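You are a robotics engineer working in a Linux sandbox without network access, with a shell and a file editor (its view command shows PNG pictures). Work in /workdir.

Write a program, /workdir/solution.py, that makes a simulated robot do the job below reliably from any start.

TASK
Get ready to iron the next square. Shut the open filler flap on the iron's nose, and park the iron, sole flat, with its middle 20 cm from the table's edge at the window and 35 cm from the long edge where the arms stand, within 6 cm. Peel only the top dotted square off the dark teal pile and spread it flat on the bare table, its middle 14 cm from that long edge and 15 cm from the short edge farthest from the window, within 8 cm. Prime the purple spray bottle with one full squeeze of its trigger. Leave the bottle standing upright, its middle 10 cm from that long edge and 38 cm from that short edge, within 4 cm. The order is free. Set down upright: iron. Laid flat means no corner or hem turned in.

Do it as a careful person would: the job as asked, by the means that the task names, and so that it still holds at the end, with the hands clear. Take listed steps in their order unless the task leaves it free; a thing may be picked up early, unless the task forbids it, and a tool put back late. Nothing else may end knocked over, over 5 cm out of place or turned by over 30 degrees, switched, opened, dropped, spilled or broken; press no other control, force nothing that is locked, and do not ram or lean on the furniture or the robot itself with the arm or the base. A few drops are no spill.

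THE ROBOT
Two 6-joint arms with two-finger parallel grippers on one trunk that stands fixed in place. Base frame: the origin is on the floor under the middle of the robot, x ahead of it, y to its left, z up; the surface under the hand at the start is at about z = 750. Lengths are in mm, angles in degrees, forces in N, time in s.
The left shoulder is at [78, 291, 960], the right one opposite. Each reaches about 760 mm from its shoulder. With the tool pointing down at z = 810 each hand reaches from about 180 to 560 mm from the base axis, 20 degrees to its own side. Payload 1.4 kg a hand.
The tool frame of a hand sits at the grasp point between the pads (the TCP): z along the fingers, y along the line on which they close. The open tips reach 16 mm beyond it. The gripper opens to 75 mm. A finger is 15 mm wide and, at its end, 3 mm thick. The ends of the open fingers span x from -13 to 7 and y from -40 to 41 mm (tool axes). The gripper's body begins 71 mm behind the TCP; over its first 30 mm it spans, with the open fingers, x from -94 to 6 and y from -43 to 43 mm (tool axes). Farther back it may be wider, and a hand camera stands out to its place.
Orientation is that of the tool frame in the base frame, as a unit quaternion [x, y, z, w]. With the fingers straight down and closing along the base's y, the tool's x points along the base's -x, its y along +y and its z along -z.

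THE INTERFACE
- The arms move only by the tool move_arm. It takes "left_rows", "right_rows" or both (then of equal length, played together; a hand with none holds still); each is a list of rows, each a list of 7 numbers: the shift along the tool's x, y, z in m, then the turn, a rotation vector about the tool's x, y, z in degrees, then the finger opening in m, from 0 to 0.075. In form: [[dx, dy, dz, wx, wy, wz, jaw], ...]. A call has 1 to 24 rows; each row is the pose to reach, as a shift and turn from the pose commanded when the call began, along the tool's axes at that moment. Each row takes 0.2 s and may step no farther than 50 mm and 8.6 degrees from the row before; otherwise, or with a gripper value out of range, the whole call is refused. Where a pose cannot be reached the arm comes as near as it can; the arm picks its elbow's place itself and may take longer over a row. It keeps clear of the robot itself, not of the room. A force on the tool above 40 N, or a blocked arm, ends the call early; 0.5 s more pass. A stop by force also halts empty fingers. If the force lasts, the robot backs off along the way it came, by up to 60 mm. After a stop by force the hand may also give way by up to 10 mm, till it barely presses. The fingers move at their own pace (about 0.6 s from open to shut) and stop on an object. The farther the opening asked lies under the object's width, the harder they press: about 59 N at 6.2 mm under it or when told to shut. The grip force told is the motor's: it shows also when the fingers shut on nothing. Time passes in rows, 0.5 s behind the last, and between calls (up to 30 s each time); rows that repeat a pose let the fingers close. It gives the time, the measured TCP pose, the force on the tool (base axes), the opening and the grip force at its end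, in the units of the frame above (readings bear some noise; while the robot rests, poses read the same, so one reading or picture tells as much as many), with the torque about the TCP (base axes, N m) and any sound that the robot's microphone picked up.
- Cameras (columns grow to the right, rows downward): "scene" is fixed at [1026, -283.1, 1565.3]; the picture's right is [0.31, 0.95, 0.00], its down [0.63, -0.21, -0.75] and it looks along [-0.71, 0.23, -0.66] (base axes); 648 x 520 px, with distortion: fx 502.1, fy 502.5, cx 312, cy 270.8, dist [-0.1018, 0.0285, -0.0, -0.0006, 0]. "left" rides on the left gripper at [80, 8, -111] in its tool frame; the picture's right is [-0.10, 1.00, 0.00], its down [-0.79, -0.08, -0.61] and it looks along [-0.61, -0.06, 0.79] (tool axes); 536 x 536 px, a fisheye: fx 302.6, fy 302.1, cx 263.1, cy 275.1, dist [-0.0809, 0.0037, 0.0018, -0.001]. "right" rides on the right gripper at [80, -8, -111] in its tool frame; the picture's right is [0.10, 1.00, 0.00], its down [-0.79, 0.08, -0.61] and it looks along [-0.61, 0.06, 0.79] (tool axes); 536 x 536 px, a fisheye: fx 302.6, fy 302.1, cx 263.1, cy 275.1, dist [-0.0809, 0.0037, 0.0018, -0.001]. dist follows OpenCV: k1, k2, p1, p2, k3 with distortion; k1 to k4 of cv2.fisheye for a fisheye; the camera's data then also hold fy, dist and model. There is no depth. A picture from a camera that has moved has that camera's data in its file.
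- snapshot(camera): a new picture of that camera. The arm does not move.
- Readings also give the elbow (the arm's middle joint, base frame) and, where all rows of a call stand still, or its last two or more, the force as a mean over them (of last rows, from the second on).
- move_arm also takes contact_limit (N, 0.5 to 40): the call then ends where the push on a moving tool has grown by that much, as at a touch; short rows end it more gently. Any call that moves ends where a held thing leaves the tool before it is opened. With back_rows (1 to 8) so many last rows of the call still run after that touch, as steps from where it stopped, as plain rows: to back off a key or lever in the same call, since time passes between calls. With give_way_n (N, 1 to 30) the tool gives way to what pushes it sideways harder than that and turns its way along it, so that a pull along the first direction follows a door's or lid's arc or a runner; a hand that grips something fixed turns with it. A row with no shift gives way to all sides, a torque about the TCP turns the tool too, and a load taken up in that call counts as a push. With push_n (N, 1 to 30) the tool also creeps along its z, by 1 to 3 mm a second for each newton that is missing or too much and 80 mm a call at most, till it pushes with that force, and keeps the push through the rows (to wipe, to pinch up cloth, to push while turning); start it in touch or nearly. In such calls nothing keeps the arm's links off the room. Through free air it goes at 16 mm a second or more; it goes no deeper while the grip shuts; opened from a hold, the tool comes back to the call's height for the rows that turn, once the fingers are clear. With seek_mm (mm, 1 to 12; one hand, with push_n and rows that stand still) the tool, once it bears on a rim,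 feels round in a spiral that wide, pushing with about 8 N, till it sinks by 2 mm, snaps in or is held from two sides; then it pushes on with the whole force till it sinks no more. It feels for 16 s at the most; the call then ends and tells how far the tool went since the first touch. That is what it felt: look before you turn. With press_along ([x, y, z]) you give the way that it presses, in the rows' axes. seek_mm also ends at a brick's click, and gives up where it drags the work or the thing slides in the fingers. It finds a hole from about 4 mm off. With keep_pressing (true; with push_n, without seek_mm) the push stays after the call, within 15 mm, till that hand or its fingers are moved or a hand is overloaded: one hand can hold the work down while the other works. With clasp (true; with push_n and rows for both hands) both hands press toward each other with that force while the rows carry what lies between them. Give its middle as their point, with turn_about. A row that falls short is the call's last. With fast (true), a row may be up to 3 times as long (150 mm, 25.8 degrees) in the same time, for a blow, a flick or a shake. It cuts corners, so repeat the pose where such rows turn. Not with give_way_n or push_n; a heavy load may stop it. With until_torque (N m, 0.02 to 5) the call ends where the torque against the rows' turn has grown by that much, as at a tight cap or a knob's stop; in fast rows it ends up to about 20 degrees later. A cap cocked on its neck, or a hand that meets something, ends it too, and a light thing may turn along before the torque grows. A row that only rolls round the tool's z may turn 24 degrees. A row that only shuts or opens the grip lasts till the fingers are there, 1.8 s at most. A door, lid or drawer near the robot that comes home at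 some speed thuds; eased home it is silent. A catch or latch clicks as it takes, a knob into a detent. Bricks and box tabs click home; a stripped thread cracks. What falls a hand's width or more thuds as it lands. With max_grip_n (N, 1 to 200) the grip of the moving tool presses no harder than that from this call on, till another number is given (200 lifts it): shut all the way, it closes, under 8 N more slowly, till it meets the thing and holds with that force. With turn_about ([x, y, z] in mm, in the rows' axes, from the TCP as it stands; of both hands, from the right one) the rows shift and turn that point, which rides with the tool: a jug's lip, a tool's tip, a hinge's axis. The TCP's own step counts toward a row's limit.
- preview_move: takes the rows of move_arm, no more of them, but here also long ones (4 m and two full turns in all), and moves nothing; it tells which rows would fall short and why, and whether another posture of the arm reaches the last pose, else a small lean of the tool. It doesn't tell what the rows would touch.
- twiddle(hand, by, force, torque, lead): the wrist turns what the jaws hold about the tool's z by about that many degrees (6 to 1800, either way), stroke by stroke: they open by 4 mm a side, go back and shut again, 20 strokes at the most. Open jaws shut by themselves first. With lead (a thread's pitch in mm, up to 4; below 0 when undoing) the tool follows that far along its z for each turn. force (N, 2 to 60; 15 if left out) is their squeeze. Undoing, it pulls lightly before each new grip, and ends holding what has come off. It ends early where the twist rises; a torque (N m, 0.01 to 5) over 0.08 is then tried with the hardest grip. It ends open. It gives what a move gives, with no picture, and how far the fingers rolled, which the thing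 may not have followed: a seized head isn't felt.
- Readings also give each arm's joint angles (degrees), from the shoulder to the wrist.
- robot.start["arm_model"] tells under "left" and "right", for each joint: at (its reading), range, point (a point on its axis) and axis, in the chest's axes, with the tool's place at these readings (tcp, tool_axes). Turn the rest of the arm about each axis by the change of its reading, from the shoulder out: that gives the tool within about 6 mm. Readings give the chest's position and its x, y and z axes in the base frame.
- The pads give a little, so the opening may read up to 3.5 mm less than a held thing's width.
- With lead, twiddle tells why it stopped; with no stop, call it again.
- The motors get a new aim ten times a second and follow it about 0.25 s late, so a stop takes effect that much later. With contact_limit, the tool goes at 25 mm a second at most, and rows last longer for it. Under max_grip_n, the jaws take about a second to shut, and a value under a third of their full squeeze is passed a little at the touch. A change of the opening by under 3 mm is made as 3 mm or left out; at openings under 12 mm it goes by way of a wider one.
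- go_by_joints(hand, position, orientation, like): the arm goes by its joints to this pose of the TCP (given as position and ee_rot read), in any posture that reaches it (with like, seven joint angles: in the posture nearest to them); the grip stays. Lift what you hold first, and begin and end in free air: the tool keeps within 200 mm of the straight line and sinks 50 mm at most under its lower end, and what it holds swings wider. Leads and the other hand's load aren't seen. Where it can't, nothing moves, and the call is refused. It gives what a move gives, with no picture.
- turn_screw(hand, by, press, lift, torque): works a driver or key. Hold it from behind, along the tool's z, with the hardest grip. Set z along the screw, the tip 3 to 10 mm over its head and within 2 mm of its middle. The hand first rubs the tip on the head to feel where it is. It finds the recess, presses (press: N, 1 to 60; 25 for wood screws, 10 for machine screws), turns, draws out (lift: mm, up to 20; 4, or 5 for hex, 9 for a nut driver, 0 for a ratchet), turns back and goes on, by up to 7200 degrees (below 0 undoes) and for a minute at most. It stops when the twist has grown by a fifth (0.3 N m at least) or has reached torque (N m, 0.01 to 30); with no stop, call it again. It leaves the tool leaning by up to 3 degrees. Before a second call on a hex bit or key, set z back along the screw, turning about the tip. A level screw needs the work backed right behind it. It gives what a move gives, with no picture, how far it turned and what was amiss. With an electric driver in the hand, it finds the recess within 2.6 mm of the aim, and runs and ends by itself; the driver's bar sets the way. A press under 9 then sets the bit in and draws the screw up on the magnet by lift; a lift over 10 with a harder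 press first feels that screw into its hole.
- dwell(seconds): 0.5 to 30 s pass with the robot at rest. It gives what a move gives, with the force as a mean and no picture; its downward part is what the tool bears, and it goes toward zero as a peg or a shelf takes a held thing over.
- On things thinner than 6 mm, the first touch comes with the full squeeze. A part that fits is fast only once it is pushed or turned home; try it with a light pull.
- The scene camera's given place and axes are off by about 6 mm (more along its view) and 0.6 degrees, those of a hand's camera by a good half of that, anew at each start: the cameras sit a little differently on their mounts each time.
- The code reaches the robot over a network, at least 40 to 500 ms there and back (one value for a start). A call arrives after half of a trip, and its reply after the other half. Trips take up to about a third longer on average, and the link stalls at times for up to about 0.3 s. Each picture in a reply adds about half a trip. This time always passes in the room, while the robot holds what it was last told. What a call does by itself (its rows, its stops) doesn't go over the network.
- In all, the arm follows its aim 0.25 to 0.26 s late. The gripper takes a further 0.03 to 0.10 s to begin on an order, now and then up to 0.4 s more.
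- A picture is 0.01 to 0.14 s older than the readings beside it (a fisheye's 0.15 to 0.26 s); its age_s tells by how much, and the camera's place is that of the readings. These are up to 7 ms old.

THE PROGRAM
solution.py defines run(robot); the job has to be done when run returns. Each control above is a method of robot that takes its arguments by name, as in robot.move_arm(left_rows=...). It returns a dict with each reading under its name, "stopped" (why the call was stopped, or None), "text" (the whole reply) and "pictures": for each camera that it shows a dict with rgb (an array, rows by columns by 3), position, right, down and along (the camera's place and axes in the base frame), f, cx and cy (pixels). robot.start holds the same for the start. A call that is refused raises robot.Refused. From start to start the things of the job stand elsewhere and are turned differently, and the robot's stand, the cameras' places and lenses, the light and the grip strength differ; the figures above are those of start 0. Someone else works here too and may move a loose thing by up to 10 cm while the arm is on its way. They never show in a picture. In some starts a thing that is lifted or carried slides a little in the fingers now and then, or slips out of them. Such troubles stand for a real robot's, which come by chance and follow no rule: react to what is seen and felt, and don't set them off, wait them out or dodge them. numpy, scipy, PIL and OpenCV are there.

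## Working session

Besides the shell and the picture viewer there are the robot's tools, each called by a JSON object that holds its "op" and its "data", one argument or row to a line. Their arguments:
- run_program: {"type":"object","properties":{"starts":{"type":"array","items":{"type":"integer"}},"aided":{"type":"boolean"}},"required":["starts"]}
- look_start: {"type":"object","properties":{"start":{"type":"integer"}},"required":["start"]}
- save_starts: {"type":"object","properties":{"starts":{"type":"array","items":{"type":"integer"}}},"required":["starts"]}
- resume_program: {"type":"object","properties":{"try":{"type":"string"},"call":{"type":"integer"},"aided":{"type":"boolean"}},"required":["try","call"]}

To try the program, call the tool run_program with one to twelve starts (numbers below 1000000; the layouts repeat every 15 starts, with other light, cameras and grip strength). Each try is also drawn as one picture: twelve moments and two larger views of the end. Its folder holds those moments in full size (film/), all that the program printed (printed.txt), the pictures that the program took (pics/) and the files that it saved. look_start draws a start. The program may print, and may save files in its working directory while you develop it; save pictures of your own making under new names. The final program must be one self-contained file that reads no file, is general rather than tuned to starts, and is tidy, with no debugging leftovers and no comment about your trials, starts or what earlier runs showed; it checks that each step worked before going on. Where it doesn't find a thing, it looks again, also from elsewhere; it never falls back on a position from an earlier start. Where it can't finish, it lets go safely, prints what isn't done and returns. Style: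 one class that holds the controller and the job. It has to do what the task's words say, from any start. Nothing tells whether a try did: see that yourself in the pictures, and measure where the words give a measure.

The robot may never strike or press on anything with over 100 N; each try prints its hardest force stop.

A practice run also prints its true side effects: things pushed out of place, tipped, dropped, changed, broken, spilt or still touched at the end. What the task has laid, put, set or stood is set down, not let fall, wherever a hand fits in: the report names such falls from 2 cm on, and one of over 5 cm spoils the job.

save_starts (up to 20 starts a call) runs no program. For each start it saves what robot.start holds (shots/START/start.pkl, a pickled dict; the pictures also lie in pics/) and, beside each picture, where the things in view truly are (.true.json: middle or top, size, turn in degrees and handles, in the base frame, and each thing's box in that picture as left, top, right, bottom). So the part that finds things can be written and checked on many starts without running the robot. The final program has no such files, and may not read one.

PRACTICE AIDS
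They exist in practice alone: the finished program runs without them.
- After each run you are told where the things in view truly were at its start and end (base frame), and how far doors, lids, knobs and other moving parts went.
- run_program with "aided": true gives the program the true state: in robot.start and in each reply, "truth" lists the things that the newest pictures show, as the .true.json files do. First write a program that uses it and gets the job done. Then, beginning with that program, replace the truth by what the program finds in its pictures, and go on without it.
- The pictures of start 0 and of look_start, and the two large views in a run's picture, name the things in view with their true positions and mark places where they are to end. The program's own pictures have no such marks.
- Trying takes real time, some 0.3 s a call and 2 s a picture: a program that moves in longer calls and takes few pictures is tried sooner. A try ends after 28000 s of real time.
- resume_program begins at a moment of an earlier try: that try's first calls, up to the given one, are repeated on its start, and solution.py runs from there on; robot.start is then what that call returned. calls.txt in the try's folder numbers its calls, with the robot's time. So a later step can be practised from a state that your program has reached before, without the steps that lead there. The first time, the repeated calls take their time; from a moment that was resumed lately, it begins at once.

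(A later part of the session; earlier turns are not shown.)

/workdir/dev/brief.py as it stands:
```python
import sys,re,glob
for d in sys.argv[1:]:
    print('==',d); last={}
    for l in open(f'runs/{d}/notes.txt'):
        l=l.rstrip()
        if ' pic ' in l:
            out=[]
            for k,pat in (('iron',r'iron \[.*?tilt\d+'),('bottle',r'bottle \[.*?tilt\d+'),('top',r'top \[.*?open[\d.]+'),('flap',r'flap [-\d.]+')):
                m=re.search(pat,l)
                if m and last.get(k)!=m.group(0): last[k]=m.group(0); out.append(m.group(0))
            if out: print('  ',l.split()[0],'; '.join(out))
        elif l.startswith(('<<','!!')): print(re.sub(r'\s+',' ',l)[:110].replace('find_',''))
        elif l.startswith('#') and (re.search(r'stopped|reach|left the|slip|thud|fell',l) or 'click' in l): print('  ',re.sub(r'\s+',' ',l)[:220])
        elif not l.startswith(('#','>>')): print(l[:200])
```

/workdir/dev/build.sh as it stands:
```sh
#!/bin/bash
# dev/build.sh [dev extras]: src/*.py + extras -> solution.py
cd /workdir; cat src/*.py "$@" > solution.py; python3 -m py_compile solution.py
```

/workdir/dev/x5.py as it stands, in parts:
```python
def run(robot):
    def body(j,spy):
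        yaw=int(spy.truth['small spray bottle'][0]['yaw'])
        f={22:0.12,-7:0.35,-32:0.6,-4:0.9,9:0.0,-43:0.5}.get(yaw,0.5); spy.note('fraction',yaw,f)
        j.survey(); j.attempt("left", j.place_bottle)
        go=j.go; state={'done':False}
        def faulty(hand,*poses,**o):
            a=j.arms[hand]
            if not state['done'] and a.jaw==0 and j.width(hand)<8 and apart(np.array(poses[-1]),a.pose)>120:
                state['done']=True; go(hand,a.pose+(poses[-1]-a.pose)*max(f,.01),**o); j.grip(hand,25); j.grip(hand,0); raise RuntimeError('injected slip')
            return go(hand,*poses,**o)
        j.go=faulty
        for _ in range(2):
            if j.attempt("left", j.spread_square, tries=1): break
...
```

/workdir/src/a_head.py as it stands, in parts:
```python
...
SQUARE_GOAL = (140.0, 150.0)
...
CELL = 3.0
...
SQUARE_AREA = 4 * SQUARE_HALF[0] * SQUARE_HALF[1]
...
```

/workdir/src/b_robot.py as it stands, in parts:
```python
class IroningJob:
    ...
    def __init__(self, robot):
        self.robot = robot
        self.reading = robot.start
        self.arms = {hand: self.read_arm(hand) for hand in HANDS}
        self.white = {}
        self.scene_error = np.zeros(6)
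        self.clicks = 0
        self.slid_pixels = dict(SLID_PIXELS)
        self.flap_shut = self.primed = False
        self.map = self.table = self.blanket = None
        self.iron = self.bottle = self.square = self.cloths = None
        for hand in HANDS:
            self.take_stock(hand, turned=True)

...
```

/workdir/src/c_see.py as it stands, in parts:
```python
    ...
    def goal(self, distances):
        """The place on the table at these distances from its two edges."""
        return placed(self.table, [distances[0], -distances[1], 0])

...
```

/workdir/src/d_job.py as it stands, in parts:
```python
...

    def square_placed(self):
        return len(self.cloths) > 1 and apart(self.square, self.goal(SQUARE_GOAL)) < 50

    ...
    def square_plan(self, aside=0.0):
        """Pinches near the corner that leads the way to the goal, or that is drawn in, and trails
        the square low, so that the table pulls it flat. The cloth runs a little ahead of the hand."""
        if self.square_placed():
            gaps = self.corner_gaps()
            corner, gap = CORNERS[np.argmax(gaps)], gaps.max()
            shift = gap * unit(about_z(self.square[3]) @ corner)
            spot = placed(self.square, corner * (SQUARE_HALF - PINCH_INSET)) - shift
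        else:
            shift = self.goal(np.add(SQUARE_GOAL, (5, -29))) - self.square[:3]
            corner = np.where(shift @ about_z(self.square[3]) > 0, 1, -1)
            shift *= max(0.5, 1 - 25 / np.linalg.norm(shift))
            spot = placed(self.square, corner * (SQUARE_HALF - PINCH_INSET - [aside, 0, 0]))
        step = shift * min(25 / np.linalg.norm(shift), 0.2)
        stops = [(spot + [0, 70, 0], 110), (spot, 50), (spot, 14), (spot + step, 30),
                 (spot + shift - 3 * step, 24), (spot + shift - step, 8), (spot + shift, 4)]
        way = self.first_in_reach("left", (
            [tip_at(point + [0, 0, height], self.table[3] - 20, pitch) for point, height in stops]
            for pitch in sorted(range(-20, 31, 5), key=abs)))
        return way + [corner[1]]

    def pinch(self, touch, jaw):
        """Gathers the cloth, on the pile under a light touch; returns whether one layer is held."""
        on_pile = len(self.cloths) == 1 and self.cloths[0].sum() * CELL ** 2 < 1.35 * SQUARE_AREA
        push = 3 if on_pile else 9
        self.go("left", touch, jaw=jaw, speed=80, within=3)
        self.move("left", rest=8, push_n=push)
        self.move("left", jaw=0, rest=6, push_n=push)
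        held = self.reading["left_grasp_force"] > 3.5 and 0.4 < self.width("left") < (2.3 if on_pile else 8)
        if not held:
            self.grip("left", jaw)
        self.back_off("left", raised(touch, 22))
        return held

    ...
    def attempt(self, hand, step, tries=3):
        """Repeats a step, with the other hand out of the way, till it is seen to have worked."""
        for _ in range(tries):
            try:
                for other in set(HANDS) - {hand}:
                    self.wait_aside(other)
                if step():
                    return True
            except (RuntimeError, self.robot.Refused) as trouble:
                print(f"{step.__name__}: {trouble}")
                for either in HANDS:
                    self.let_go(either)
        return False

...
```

{"op": "run_program", "data": {
  "starts": [19,22,23,29],
  "aided": true
}}

```text
start 19: the program ran to its end; ended at 134 s after 102 calls; force stops 0; side effects: none; picture: runs/013_start19/film.png
truly, at the start (base frame, mm): iron filler flap middle [398.0, -135.0, 874.0], turned to 78.6 degrees (shut 0.0, open 100.0); iron middle [391.0, -203.0, 813.0], turned -96.0 degrees; white table top [737.0, -75.0, 750.0], turned -90.0 degrees; top dotted square middle [566.0, 157.0, 755.0], its own corners [[428.0, 244.0, 754.0], [460.0, 43.0, 755.0], [700.0, 68.0, 755.0], [679.0, 275.0, 753.0]], 100% lying open; table front corner top [340.0, 400.0, 750.0], turned -90.0 degrees; small spray bottle trigger middle [308.0, 58.0, 930.0], turned to -0.0 degrees (shut 0.0, open 20.0); small spray bottle middle [336.0, 70.0, 862.0], turned 22.0 degrees; iron heat dial middle [386.0, -246.0, 815.0], turned to 0.0 degrees (shut 0.0, open 270.0); iron spray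 button middle [383.0, -199.0, 868.0], slid to -0.0 (shut 0.0, open 5.0); iron steam button middle [400.0, -201.0, 868.0], slid to -0.0 (shut 0.0, open 5.0); iron steam knob middle [394.0, -174.0, 866.0], turned to 0.0 degrees (shut 0.0, open 90.0); pale napkin middle [395.0, -264.0, 755.0], its own corners [[272.0, -185.0, 754.0], [314.0, -375.0, 755.0], [509.0, -360.0, 754.0], [498.0, -151.0, 755.0]], 91% lying open; dotted square middle [565.0, 163.0, 753.0], its own corners [[444.0, 265.0, 752.0], [463.0, 37.0, 754.0], [700.0, 62.0, 753.0], [653.0, 286.0, 752.0]], 100% lying open; dotted square middle [567.0, 155.0, 754.0], its own corners [[430.0, 243.0, 753.0], [460.0, 39.0, 754.0], [701.0, 63.0, 754.0], [678.0, 274.0, 752.0]], 100% lying open; dotted square middle [566.0, 152.0, 752.0], its own corners [[430.0, 243.0, 751.0], [458.0, 29.0, 752.0], [698.0, 60.0, 751.0], [677.0, 274.0, 751.0]], 100% lying open; dotted square middle [565.0, 162.0, 752.0], its own corners [[444.0, 266.0, 751.0], [467.0, 31.0, 752.0], [703.0, 62.0, 752.0], [648.0, 289.0, 751.0]], 100% lying open
truly, at the end (base frame, mm): iron filler flap middle [398.0, -135.0, 874.0], turned to 78.6 degrees (shut 0.0, open 100.0); iron middle [391.0, -203.0, 813.0], turned -96.0 degrees; white table top [737.0, -75.0, 750.0], turned -90.0 degrees; top dotted square middle [341.0, 436.0, 752.0], its own corners [[241.0, 557.0, 751.0], [206.0, 375.0, 751.0], [427.0, 301.0, 750.0], [486.0, 502.0, 750.0]], 98% lying open; table front corner top [340.0, 400.0, 750.0], turned -90.0 degrees; small spray bottle trigger middle [263.0, 182.0, 930.0], turned to -0.0 degrees (shut 0.0, open 20.0); small spray bottle middle [294.0, 177.0, 862.0], turned -9.0 degrees; iron heat dial middle [386.0, -246.0,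 815.0], turned to 0.0 degrees (shut 0.0, open 270.0); iron spray button middle [383.0, -199.0, 868.0], slid to -0.0 (shut 0.0, open 5.0); iron steam button middle [400.0, -201.0, 868.0], slid to -0.0 (shut 0.0, open 5.0); pale napkin middle [395.0, -264.0, 755.0], its own corners [[272.0, -185.0, 754.0], [314.0, -375.0, 755.0], [509.0, -360.0, 754.0], [498.0, -151.0, 755.0]], 91% lying open; iron steam knob middle [394.0, -174.0, 866.0], turned to 0.0 degrees (shut 0.0, open 90.0); striped blanket middle [598.0, -355.0, 752.0], its own corners [[239.0, 0.0, 752.0], [263.0, -717.0, 750.0], [950.0, -711.0, 752.0], [936.0, 7.0, 752.0]], 100% lying open
truly, parts that move: iron filler flap turns from 0 (shut) to 100 (open) degrees: 78.6 at the start, 78.6 to 78.6 on the way, 78.6 at the end; small spray bottle trigger turns from 0 (shut) to 20 (open) degrees: -0 at the start, -0 to -0 on the way, -0 at the end; iron heat dial turns from 0 (shut) to 270 (open) degrees: 0 at the start, 0 to 0 on the way, 0 at the end; iron spray button slides from 0 (shut) to 5 (open) mm: -0 at the start, -0 to -0 on the way, -0 at the end; iron steam button slides from 0 (shut) to 5 (open) mm: -0 at the start, -0 to -0 on the way, -0 at the end; iron steam knob turns from 0 (shut) to 90 (open) degrees: 0 at the start, 0 to 0 on the way, 0 at the end
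spread_square: injected slip

start 22: the program ran to its end; ended at 129 s after 82 calls; force stops 0; side effects: none; picture: runs/013_start22/film.png
truly, at the start (base frame, mm): iron filler flap middle [411.0, -132.0, 874.0], turned to 78.5 degrees (shut 0.0, open 100.0); iron middle [349.0, -161.0, 813.0], turned -155.0 degrees; white table top [687.0, -25.0, 750.0], turned -90.0 degrees; top dotted square middle [516.0, 207.0, 755.0], its own corners [[378.0, 294.0, 754.0], [410.0, 93.0, 755.0], [650.0, 118.0, 755.0], [629.0, 325.0, 753.0]], 100% lying open; table front corner top [290.0, 450.0, 750.0], turned -90.0 degrees; small spray bottle trigger middle [270.0, 125.0, 930.0], turned to -0.0 degrees (shut 0.0, open 20.0); small spray bottle middle [301.0, 121.0, 862.0], turned -7.0 degrees; iron steam button middle [355.0, -167.0, 868.0], slid to -0.0 (shut 0.0, open 5.0); iron heat dial middle [310.0, -180.0, 815.0], turned to 0.0 degrees (shut 0.0, open 270.0); iron spray button middle [348.0, -152.0, 868.0], slid to -0.0 (shut 0.0, open 5.0); iron steam knob middle [376.0, -148.0, 867.0], turned to 0.0 degrees (shut 0.0, open 90.0); pale napkin middle [330.0, -213.0, 754.0], its own corners [[212.0, -115.0, 754.0], [218.0, -322.0, 755.0], [449.0, -312.0, 754.0], [441.0, -103.0, 754.0]], 100% lying open; dotted square middle [515.0, 213.0, 753.0], its own corners [[394.0, 315.0, 752.0], [413.0, 87.0, 754.0], [650.0, 112.0, 753.0], [603.0, 336.0, 752.0]], 100% lying open; dotted square middle [517.0, 205.0, 754.0], its own corners [[380.0, 293.0, 753.0], [410.0, 89.0, 754.0], [651.0, 113.0, 754.0], [628.0, 324.0, 752.0]], 100% lying open; dotted square middle [516.0, 202.0, 752.0], its own corners [[380.0, 293.0, 751.0], [408.0, 79.0,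 752.0], [648.0, 110.0, 751.0], [627.0, 324.0, 751.0]], 100% lying open; dotted square middle [515.0, 212.0, 752.0], its own corners [[394.0, 316.0, 751.0], [417.0, 81.0, 752.0], [653.0, 112.0, 752.0], [598.0, 339.0, 751.0]], 100% lying open
truly, at the end (base frame, mm): iron filler flap middle [411.0, -132.0, 874.0], turned to 78.5 degrees (shut 0.0, open 100.0); iron middle [349.0, -161.0, 813.0], turned -155.0 degrees; white table top [687.0, -25.0, 750.0], turned -90.0 degrees; top dotted square middle [301.0, 488.0, 751.0], its own corners [[206.0, 613.0, 757.0], [164.0, 423.0, 751.0], [389.0, 355.0, 750.0], [448.0, 555.0, 750.0]], 100% lying open; table front corner top [290.0, 450.0, 750.0], turned -90.0 degrees; small spray bottle trigger middle [218.0, 226.0, 930.0], turned to -0.0 degrees (shut 0.0, open 20.0); small spray bottle middle [248.0, 222.0, 862.0], turned -8.0 degrees; iron steam button middle [355.0, -167.0, 868.0], slid to -0.0 (shut 0.0, open 5.0); iron spray button middle [348.0, -152.0, 868.0], slid to -0.0 (shut 0.0, open 5.0); iron heat dial middle [310.0, -180.0, 815.0], turned to 0.0 degrees (shut 0.0, open 270.0); iron steam knob middle [376.0, -148.0, 867.0], turned to 0.0 degrees (shut 0.0, open 90.0); pale napkin middle [330.0, -213.0, 754.0], its own corners [[212.0, -115.0, 754.0], [218.0, -322.0, 755.0], [449.0, -312.0, 754.0], [441.0, -103.0, 754.0]], 100% lying open; striped blanket middle [547.0, -305.0, 752.0], its own corners [[188.0, 53.0, 752.0], [213.0, -669.0, 750.0], [900.0, -661.0, 752.0], [886.0, 57.0, 752.0]], 100% lying open; dotted square middle [515.0, 213.0, 754.0], its own corners [[394.0, 315.0, 752.0], [413.0, 87.0, 754.0], [650.0, 112.0, 753.0], [603.0, 336.0, 752.0]], 100% lying open; dotted square middle [515.0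, 216.0, 751.0], its own corners [[393.0, 320.0, 750.0], [415.0, 85.0, 751.0], [652.0, 117.0, 751.0], [600.0, 342.0, 750.0]], 100% lying open; dotted square middle [515.0, 212.0, 752.0], its own corners [[393.0, 316.0, 751.0], [417.0, 81.0, 752.0], [653.0, 112.0, 752.0], [597.0, 339.0, 751.0]], 100% lying open
truly, parts that move: iron filler flap turns from 0 (shut) to 100 (open) degrees: 78.5 at the start, 78.5 to 78.5 on the way, 78.5 at the end; small spray bottle trigger turns from 0 (shut) to 20 (open) degrees: -0 at the start, -0 to -0 on the way, -0 at the end; iron steam button slides from 0 (shut) to 5 (open) mm: -0 at the start, -0 to -0 on the way, -0 at the end; iron heat dial turns from 0 (shut) to 270 (open) degrees: 0 at the start, 0 to 0 on the way, 0 at the end; iron spray button slides from 0 (shut) to 5 (open) mm: -0 at the start, -0 to -0 on the way, -0 at the end; iron steam knob turns from 0 (shut) to 90 (open) degrees: 0 at the start, 0 to 0 on the way, 0 at the end
spread_square: injected slip

start 23: the program ran to its end; ended at 145 s after 101 calls; force stops 0; side effects: none; picture: runs/013_start23/film.png
truly, at the start (base frame, mm): iron filler flap middle [373.0, -157.0, 875.0], turned to 79.0 degrees (shut 0.0, open 100.0); iron middle [312.0, -185.0, 812.0], turned -155.0 degrees; white table top [738.0, -25.0, 750.0], turned -90.0 degrees; top dotted square middle [566.0, 208.0, 755.0], its own corners [[428.0, 294.0, 754.0], [460.0, 93.0, 755.0], [700.0, 118.0, 755.0], [679.0, 325.0, 753.0]], 100% lying open; table front corner top [340.0, 450.0, 750.0], turned -90.0 degrees; small spray bottle trigger middle [263.0, 139.0, 930.0], turned to -0.0 degrees (shut 0.0, open 20.0); small spray bottle middle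 [289.0, 122.0, 862.0], turned -32.0 degrees; iron steam button middle [317.0, -192.0, 868.0], slid to -0.0 (shut 0.0, open 5.0); iron spray button middle [310.0, -176.0, 868.0], slid to -0.0 (shut 0.0, open 5.0); iron heat dial middle [272.0, -203.0, 814.0], turned to 0.0 degrees (shut 0.0, open 270.0); iron steam knob middle [338.0, -173.0, 867.0], turned to 0.0 degrees (shut 0.0, open 90.0); pale napkin middle [381.0, -214.0, 754.0], its own corners [[263.0, -118.0, 754.0], [270.0, -322.0, 755.0], [500.0, -313.0, 754.0], [492.0, -103.0, 754.0]], 100% lying open; dotted square middle [566.0, 202.0, 752.0], its own corners [[429.0, 293.0, 751.0], [458.0, 79.0, 752.0], [698.0, 110.0, 751.0], [677.0, 324.0, 751.0]], 100% lying open; dotted square middle [565.0, 213.0, 753.0], its own corners [[444.0, 315.0, 752.0], [463.0, 87.0, 754.0], [700.0, 112.0, 753.0], [653.0, 336.0, 752.0]], 100% lying open; dotted square middle [567.0, 205.0, 754.0], its own corners [[430.0, 293.0, 753.0], [460.0, 89.0, 754.0], [701.0, 113.0, 754.0], [678.0, 324.0, 752.0]], 100% lying open; dotted square middle [565.0, 212.0, 752.0], its own corners [[444.0, 316.0, 751.0], [467.0, 82.0, 752.0], [703.0, 112.0, 752.0], [648.0, 339.0, 751.0]], 100% lying open
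truly, at the end (base frame, mm): iron filler flap middle [373.0, -157.0, 875.0], turned to 79.0 degrees (shut 0.0, open 100.0); iron middle [312.0, -185.0, 812.0], turned -155.0 degrees; white table top [738.0, -25.0, 750.0], turned -90.0 degrees; top dotted square middle [352.0, 488.0, 751.0], its own corners [[271.0, 626.0, 752.0], [205.0, 441.0, 751.0], [428.0, 346.0, 750.0], [506.0, 539.0, 750.0]], 100% lying open; table front corner top [340.0, 450.0, 750.0], turned -90.0 degrees; small spray bottle trigger middle [266.0, 229.0, 930.0], turned to -0.0 degrees (shut 0.0, open 20.0); small spray bottle middle [296.0, 225.0, 862.0], turned -8.0 degrees; iron steam button middle [317.0, -192.0, 868.0], slid to -0.0 (shut 0.0, open 5.0); iron spray button middle [310.0, -176.0, 868.0], slid to -0.0 (shut 0.0, open 5.0); iron steam knob middle [338.0, -173.0, 867.0], turned to 0.0 degrees (shut 0.0, open 90.0); iron heat dial middle [272.0, -203.0, 814.0], turned to 0.0 degrees (shut 0.0, open 270.0); pale napkin middle [381.0, -214.0, 754.0], its own corners [[263.0, -118.0, 754.0], [270.0, -322.0, 755.0], [500.0, -313.0, 754.0], [492.0, -103.0, 754.0]], 100% lying open; striped blanket middle [597.0, -305.0, 752.0], its own corners [[238.0, 53.0, 752.0], [258.0, -669.0, 750.0], [951.0, -661.0, 752.0], [936.0, 57.0, 752.0]], 100% lying open; dotted square middle [565.0, 213.0, 754.0], its own corners [[444.0, 315.0, 752.0], [463.0, 88.0, 754.0], [700.0, 113.0, 753.0], [653.0, 337.0, 752.0]], 100% lying open; dotted square middle [565.0, 216.0, 751.0], its own corners [[443.0, 320.0, 750.0], [465.0, 85.0, 751.0], [702.0, 117.0, 751.0], [650.0, 342.0, 750.0]], 100% lying open; dotted square middle [565.0, 212.0, 752.0], its own corners [[443.0, 316.0, 751.0], [466.0, 82.0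, 752.0], [703.0, 112.0, 752.0], [647.0, 339.0, 751.0]], 100% lying open
truly, parts that move: iron filler flap turns from 0 (shut) to 100 (open) degrees: 79 at the start, 79 to 79 on the way, 79 at the end; small spray bottle trigger turns from 0 (shut) to 20 (open) degrees: -0 at the start, -0 to -0 on the way, -0 at the end; iron steam button slides from 0 (shut) to 5 (open) mm: -0 at the start, -0 to -0 on the way, -0 at the end; iron spray button slides from 0 (shut) to 5 (open) mm: -0 at the start, -0 to -0 on the way, -0 at the end; iron heat dial turns from 0 (shut) to 270 (open) degrees: 0 at the start, 0 to 0 on the way, 0 at the end; iron steam knob turns from 0 (shut) to 90 (open) degrees: 0 at the start, 0 to 0 on the way, 0 at the end
spread_square: injected slip

start 29: the program ran to its end; ended at 112 s after 81 calls; force stops 0; side effects: none; picture: runs/013_start29/film.png
truly, at the start (base frame, mm): iron filler flap middle [452.0, -150.0, 874.0], turned to 78.5 degrees (shut 0.0, open 100.0); iron middle [433.0, -215.0, 813.0], turned -106.0 degrees; white table top [737.0, -25.0, 750.0], turned -90.0 degrees; top dotted square middle [566.0, 207.0, 755.0], its own corners [[428.0, 294.0, 754.0], [460.0, 93.0, 755.0], [700.0, 118.0, 755.0], [679.0, 325.0, 753.0]], 100% lying open; table front corner top [340.0, 450.0, 750.0], turned -90.0 degrees; small spray bottle trigger middle [226.0, 120.0, 930.0], turned to -0.0 degrees (shut 0.0, open 20.0); small spray bottle middle [257.0, 118.0, 862.0], turned -4.0 degrees; iron heat dial middle [421.0, -257.0, 815.0], turned to 0.0 degrees (shut 0.0, open 270.0); iron spray button middle [426.0, -210.0, 868.0], slid to -0.0 (shut 0.0, open 5.0); iron steam button middle [442.0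, -215.0, 868.0], slid to -0.0 (shut 0.0, open 5.0); iron steam knob middle [441.0, -187.0, 867.0], turned to 0.0 degrees (shut 0.0, open 90.0); pale napkin middle [379.0, -210.0, 755.0], its own corners [[261.0, -115.0, 754.0], [272.0, -324.0, 755.0], [502.0, -303.0, 754.0], [479.0, -96.0, 754.0]], 100% lying open; dotted square middle [565.0, 213.0, 753.0], its own corners [[444.0, 315.0, 752.0], [463.0, 87.0, 754.0], [700.0, 112.0, 753.0], [653.0, 336.0, 752.0]], 100% lying open; dotted square middle [566.0, 202.0, 752.0], its own corners [[430.0, 293.0, 751.0], [458.0, 79.0, 752.0], [698.0, 110.0, 751.0], [677.0, 324.0, 751.0]], 100% lying open; dotted square middle [567.0, 205.0, 754.0], its own corners [[430.0, 293.0, 753.0], [460.0, 89.0, 754.0], [701.0, 113.0, 754.0], [678.0, 324.0, 752.0]], 100% lying open; dotted square middle [565.0, 212.0, 752.0], its own corners [[444.0, 316.0, 751.0], [467.0, 81.0, 752.0], [703.0, 112.0, 752.0], [648.0, 339.0, 751.0]], 100% lying open
truly, at the end (base frame, mm): iron filler flap middle [452.0, -150.0, 874.0], turned to 78.5 degrees (shut 0.0, open 100.0); iron middle [433.0, -215.0, 813.0], turned -106.0 degrees; white table top [737.0, -25.0, 750.0], turned -90.0 degrees; top dotted square middle [323.0, 469.0, 752.0], its own corners [[288.0, 620.0, 752.0], [176.0, 487.0, 741.0], [340.0, 310.0, 750.0], [483.0, 462.0, 750.0]], 97% lying open; table front corner top [340.0, 450.0, 750.0], turned -90.0 degrees; small spray bottle trigger middle [267.0, 224.0, 930.0], turned to -0.0 degrees (shut 0.0, open 20.0); small spray bottle middle [298.0, 220.0, 862.0], turned -8.0 degrees; iron heat dial middle [421.0, -257.0, 815.0], turned to 0.0 degrees (shut 0.0, open 270.0); iron spray button middle [426.0, -210.0, 868.0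], slid to -0.0 (shut 0.0, open 5.0); iron steam button middle [442.0, -215.0, 868.0], slid to -0.0 (shut 0.0, open 5.0); iron steam knob middle [441.0, -187.0, 867.0], turned to 0.0 degrees (shut 0.0, open 90.0); pale napkin middle [379.0, -210.0, 755.0], its own corners [[261.0, -115.0, 754.0], [272.0, -324.0, 755.0], [502.0, -303.0, 754.0], [479.0, -96.0, 754.0]], 100% lying open; striped blanket middle [597.0, -305.0, 752.0], its own corners [[238.0, 53.0, 752.0], [258.0, -669.0, 750.0], [951.0, -661.0, 752.0], [936.0, 57.0, 752.0]], 100% lying open; dotted square middle [565.0, 213.0, 754.0], its own corners [[444.0, 316.0, 752.0], [463.0, 88.0, 754.0], [700.0, 112.0, 753.0], [653.0, 336.0, 752.0]], 100% lying open; dotted square middle [565.0, 216.0, 751.0], its own corners [[443.0, 320.0, 750.0], [465.0, 85.0, 751.0], [702.0, 117.0, 751.0], [651.0, 342.0, 750.0]], 100% lying open; dotted square middle [565.0, 212.0, 752.0], its own corners [[444.0, 316.0, 751.0], [466.0, 82.0, 752.0], [703.0, 112.0, 752.0], [648.0, 339.0, 751.0]], 100% lying open
truly, parts that move: iron filler flap turns from 0 (shut) to 100 (open) degrees: 78.5 at the start, 78.5 to 78.5 on the way, 78.5 at the end; small spray bottle trigger turns from 0 (shut) to 20 (open) degrees: -0 at the start, -0 to -0 on the way, -0 at the end; iron heat dial turns from 0 (shut) to 270 (open) degrees: 0 at the start, 0 to 0 on the way, 0 at the end; iron spray button slides from 0 (shut) to 5 (open) mm: -0 at the start, -0 to -0 on the way, -0 at the end; iron steam button slides from 0 (shut) to 5 (open) mm: -0 at the start, -0 to -0 on the way, -0 at the end; iron steam knob turns from 0 (shut) to 90 (open) degrees: 0 at the start, 0 to 0 on the way, 0 at the end
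spread_square: injected slip
```

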